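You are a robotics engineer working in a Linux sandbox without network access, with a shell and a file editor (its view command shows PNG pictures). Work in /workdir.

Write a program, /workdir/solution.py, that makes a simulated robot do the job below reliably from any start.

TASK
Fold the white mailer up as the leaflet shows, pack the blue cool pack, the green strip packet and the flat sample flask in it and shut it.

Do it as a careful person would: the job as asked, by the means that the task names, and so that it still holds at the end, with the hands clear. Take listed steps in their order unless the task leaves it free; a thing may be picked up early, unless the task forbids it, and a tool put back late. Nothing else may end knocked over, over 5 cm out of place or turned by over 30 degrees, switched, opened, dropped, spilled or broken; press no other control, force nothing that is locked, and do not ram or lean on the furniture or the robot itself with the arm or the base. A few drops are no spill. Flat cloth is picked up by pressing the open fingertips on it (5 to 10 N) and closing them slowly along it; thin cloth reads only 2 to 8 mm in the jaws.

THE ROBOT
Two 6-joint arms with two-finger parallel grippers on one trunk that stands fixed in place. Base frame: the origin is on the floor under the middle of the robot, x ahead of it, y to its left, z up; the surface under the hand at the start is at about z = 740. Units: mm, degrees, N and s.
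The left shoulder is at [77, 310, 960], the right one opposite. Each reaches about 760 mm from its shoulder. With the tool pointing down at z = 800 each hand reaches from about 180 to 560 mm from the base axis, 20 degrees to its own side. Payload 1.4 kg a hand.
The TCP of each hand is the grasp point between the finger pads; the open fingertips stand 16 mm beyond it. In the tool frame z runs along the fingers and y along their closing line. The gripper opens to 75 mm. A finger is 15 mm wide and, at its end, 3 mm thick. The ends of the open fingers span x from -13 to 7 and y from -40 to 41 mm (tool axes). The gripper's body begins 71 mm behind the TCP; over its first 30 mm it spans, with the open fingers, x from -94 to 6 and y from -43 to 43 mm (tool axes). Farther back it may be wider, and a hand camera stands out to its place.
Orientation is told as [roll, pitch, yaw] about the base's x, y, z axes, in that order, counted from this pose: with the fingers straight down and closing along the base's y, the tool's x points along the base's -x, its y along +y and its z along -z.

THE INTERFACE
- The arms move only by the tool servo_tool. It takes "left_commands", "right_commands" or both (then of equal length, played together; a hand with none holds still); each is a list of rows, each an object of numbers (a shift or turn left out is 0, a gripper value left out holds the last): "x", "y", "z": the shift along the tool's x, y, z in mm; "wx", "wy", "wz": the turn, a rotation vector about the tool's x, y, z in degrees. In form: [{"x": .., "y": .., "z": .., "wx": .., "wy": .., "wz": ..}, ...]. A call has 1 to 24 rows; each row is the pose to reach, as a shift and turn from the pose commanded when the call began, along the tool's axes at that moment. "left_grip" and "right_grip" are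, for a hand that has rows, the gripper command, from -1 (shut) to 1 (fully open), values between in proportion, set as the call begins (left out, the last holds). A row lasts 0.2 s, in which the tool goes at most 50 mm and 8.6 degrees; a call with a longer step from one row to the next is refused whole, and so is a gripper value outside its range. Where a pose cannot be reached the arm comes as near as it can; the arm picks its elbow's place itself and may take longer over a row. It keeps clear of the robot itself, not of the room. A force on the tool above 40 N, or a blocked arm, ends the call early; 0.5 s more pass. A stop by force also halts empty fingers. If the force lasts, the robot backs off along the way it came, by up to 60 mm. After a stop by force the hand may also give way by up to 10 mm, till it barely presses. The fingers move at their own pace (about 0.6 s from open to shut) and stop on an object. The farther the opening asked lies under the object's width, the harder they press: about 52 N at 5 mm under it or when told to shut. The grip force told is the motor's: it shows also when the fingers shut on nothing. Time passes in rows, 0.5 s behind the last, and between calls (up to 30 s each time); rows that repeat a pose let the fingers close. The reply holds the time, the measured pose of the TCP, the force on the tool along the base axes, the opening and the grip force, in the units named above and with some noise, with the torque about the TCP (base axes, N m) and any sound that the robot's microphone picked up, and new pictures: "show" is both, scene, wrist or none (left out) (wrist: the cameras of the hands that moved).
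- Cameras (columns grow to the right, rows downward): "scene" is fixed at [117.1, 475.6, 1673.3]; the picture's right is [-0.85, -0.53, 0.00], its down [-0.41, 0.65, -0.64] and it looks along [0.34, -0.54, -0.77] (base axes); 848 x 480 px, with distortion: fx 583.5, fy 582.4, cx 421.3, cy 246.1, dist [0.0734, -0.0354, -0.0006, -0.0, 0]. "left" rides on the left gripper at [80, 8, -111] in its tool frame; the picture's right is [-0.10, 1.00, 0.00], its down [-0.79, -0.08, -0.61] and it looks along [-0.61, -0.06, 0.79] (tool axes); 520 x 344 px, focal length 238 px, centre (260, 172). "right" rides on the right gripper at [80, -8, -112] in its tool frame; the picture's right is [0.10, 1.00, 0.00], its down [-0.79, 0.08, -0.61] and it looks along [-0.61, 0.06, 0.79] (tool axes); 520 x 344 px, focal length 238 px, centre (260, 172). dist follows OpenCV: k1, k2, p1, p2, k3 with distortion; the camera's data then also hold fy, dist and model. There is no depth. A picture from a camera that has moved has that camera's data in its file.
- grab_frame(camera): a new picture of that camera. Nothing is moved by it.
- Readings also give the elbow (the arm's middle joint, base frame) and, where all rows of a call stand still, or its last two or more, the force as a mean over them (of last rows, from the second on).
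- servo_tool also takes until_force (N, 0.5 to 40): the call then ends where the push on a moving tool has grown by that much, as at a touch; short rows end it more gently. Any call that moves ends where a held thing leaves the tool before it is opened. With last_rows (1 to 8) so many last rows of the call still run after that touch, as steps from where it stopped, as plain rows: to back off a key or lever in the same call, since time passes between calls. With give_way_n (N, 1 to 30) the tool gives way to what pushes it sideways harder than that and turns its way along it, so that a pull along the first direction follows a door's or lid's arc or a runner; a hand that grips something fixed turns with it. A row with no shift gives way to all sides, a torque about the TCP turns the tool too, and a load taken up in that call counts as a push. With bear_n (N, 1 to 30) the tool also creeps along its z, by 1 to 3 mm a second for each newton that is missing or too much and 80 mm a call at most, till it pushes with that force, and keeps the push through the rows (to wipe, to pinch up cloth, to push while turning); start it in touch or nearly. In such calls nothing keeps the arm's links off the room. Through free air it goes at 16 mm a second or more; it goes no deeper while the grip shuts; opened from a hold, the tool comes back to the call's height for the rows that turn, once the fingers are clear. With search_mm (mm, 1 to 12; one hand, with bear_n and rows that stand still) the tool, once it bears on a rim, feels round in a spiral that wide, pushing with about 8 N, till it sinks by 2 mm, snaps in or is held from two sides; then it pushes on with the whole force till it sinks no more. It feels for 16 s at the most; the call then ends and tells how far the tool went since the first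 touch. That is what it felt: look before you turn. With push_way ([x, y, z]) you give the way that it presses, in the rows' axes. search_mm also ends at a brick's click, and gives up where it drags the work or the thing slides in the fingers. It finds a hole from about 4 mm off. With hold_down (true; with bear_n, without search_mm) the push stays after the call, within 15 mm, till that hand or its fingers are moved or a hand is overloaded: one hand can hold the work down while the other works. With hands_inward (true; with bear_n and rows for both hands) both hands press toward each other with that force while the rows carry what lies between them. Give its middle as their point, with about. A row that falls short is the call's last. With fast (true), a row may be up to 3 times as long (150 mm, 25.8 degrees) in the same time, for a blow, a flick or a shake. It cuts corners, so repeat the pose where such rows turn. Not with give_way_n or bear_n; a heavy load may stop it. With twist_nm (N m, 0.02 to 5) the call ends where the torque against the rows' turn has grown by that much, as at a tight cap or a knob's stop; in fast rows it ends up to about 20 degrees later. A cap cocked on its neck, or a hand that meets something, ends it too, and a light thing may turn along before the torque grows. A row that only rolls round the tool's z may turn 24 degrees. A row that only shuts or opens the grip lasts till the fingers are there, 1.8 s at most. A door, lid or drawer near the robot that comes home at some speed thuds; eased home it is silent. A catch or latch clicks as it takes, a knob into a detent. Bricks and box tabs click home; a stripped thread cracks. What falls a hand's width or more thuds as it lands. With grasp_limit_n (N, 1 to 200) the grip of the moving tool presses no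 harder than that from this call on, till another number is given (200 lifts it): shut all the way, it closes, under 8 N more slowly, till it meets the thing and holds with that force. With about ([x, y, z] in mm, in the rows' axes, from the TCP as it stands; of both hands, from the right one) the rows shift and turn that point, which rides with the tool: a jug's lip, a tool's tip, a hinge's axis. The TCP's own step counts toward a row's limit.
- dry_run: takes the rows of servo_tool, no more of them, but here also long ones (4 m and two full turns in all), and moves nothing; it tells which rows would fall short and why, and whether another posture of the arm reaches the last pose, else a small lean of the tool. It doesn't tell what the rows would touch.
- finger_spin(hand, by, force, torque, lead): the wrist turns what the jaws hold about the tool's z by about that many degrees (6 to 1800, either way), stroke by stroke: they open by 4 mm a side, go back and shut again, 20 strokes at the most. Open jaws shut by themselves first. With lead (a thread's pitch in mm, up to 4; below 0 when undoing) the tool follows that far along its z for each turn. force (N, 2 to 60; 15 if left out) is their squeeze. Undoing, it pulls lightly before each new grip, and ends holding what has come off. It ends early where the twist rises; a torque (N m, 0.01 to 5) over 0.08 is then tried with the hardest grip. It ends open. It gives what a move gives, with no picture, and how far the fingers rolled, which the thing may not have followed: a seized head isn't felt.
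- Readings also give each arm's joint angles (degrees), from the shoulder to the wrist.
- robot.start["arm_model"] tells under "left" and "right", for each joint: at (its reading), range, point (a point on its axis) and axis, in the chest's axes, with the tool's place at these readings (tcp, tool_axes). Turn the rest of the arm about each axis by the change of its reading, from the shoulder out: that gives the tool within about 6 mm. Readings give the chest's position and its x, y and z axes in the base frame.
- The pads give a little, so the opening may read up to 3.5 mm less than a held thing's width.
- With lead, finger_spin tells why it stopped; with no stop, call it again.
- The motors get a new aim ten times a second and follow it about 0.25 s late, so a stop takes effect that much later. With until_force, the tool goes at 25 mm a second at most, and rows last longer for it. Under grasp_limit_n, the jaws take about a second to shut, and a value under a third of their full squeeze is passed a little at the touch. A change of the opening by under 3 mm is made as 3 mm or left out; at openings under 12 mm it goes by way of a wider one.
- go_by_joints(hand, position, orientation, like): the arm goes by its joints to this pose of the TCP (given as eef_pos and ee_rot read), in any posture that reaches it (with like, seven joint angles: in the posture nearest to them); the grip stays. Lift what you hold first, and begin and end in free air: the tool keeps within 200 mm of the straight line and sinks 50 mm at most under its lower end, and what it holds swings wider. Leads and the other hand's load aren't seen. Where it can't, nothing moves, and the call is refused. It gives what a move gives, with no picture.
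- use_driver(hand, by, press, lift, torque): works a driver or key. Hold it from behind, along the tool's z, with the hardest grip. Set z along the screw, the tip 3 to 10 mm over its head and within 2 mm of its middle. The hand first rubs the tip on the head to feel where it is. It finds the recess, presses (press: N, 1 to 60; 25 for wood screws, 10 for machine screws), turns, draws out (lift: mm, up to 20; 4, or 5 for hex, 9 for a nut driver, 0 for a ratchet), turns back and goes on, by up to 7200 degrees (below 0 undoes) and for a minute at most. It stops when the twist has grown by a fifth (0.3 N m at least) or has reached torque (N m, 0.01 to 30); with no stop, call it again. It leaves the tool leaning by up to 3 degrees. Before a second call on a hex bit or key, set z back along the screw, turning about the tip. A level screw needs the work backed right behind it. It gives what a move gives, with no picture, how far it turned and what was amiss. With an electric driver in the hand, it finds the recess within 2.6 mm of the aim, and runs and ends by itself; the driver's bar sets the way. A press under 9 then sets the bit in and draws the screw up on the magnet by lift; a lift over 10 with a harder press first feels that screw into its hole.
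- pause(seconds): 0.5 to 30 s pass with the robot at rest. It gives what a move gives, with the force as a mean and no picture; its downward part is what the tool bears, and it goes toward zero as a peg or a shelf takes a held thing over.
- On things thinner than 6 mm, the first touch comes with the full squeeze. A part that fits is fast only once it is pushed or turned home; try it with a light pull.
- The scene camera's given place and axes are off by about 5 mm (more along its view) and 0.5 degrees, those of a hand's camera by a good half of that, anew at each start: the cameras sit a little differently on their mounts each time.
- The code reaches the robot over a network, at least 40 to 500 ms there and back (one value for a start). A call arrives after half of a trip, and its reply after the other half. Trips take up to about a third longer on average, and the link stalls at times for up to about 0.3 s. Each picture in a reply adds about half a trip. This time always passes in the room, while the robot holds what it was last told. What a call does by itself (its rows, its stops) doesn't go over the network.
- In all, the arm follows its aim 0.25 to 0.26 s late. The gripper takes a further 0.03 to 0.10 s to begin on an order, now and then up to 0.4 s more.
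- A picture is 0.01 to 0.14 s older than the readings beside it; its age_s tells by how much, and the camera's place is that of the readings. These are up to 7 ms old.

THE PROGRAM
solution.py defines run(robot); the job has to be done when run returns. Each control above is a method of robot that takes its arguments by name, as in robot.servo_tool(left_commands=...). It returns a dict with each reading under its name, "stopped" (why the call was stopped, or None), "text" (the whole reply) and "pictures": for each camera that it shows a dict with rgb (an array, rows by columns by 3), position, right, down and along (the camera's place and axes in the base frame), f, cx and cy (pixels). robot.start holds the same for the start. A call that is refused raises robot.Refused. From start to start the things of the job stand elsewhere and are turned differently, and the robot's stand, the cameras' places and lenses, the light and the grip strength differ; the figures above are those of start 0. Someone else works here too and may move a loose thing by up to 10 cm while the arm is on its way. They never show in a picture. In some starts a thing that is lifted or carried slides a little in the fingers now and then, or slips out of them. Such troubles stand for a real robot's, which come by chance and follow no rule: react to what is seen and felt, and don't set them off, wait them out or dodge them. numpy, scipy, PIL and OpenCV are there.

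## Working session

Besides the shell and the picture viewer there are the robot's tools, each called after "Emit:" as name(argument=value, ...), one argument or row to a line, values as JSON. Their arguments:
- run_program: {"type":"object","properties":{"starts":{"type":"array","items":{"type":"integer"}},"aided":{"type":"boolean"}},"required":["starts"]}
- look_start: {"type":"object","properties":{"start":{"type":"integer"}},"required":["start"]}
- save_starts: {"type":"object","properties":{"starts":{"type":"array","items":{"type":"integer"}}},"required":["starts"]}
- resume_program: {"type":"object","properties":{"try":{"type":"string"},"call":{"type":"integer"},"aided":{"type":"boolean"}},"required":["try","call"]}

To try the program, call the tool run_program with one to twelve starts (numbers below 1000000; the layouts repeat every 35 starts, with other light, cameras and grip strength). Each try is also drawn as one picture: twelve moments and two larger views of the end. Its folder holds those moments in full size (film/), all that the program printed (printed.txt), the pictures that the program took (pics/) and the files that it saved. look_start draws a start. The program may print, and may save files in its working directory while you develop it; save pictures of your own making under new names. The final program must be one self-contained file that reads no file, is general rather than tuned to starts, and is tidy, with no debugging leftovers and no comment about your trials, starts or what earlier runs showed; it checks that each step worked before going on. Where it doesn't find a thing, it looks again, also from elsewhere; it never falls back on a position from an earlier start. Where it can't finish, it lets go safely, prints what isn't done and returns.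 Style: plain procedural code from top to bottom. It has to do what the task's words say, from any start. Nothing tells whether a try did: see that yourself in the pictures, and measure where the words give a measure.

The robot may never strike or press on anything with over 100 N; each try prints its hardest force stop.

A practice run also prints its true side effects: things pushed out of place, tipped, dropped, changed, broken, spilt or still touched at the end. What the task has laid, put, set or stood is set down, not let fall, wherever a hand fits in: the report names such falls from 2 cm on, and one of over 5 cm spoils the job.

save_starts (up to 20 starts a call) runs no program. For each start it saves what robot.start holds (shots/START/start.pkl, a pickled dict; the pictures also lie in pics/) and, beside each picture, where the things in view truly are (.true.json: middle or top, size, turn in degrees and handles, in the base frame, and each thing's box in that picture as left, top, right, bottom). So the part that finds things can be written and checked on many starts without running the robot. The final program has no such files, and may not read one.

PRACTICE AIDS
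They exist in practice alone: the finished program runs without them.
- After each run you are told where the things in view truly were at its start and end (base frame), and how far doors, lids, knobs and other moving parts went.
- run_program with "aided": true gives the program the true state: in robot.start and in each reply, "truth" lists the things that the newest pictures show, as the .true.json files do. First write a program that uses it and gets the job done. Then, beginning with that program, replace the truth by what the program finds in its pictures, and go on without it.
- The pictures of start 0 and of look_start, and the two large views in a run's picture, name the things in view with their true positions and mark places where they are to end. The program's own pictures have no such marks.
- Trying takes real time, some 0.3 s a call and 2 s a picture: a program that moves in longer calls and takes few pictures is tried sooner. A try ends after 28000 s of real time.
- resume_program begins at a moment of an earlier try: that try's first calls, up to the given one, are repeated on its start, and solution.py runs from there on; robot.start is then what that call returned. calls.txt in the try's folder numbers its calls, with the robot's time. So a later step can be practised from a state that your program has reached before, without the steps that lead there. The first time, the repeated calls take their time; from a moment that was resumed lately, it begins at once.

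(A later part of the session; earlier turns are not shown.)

View /workdir/dev/z.png

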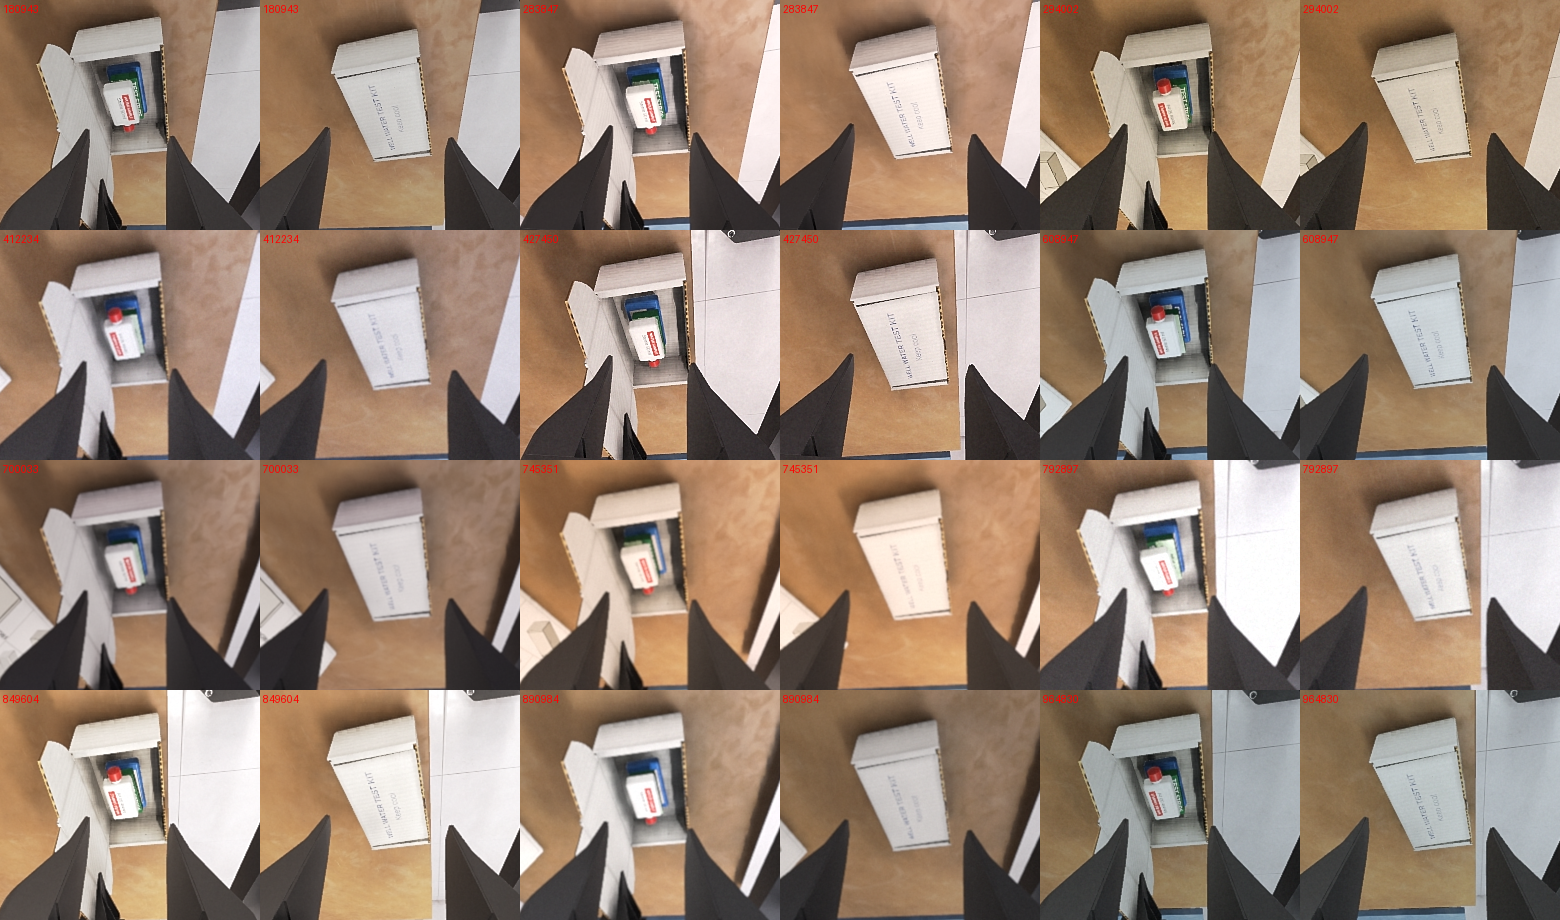

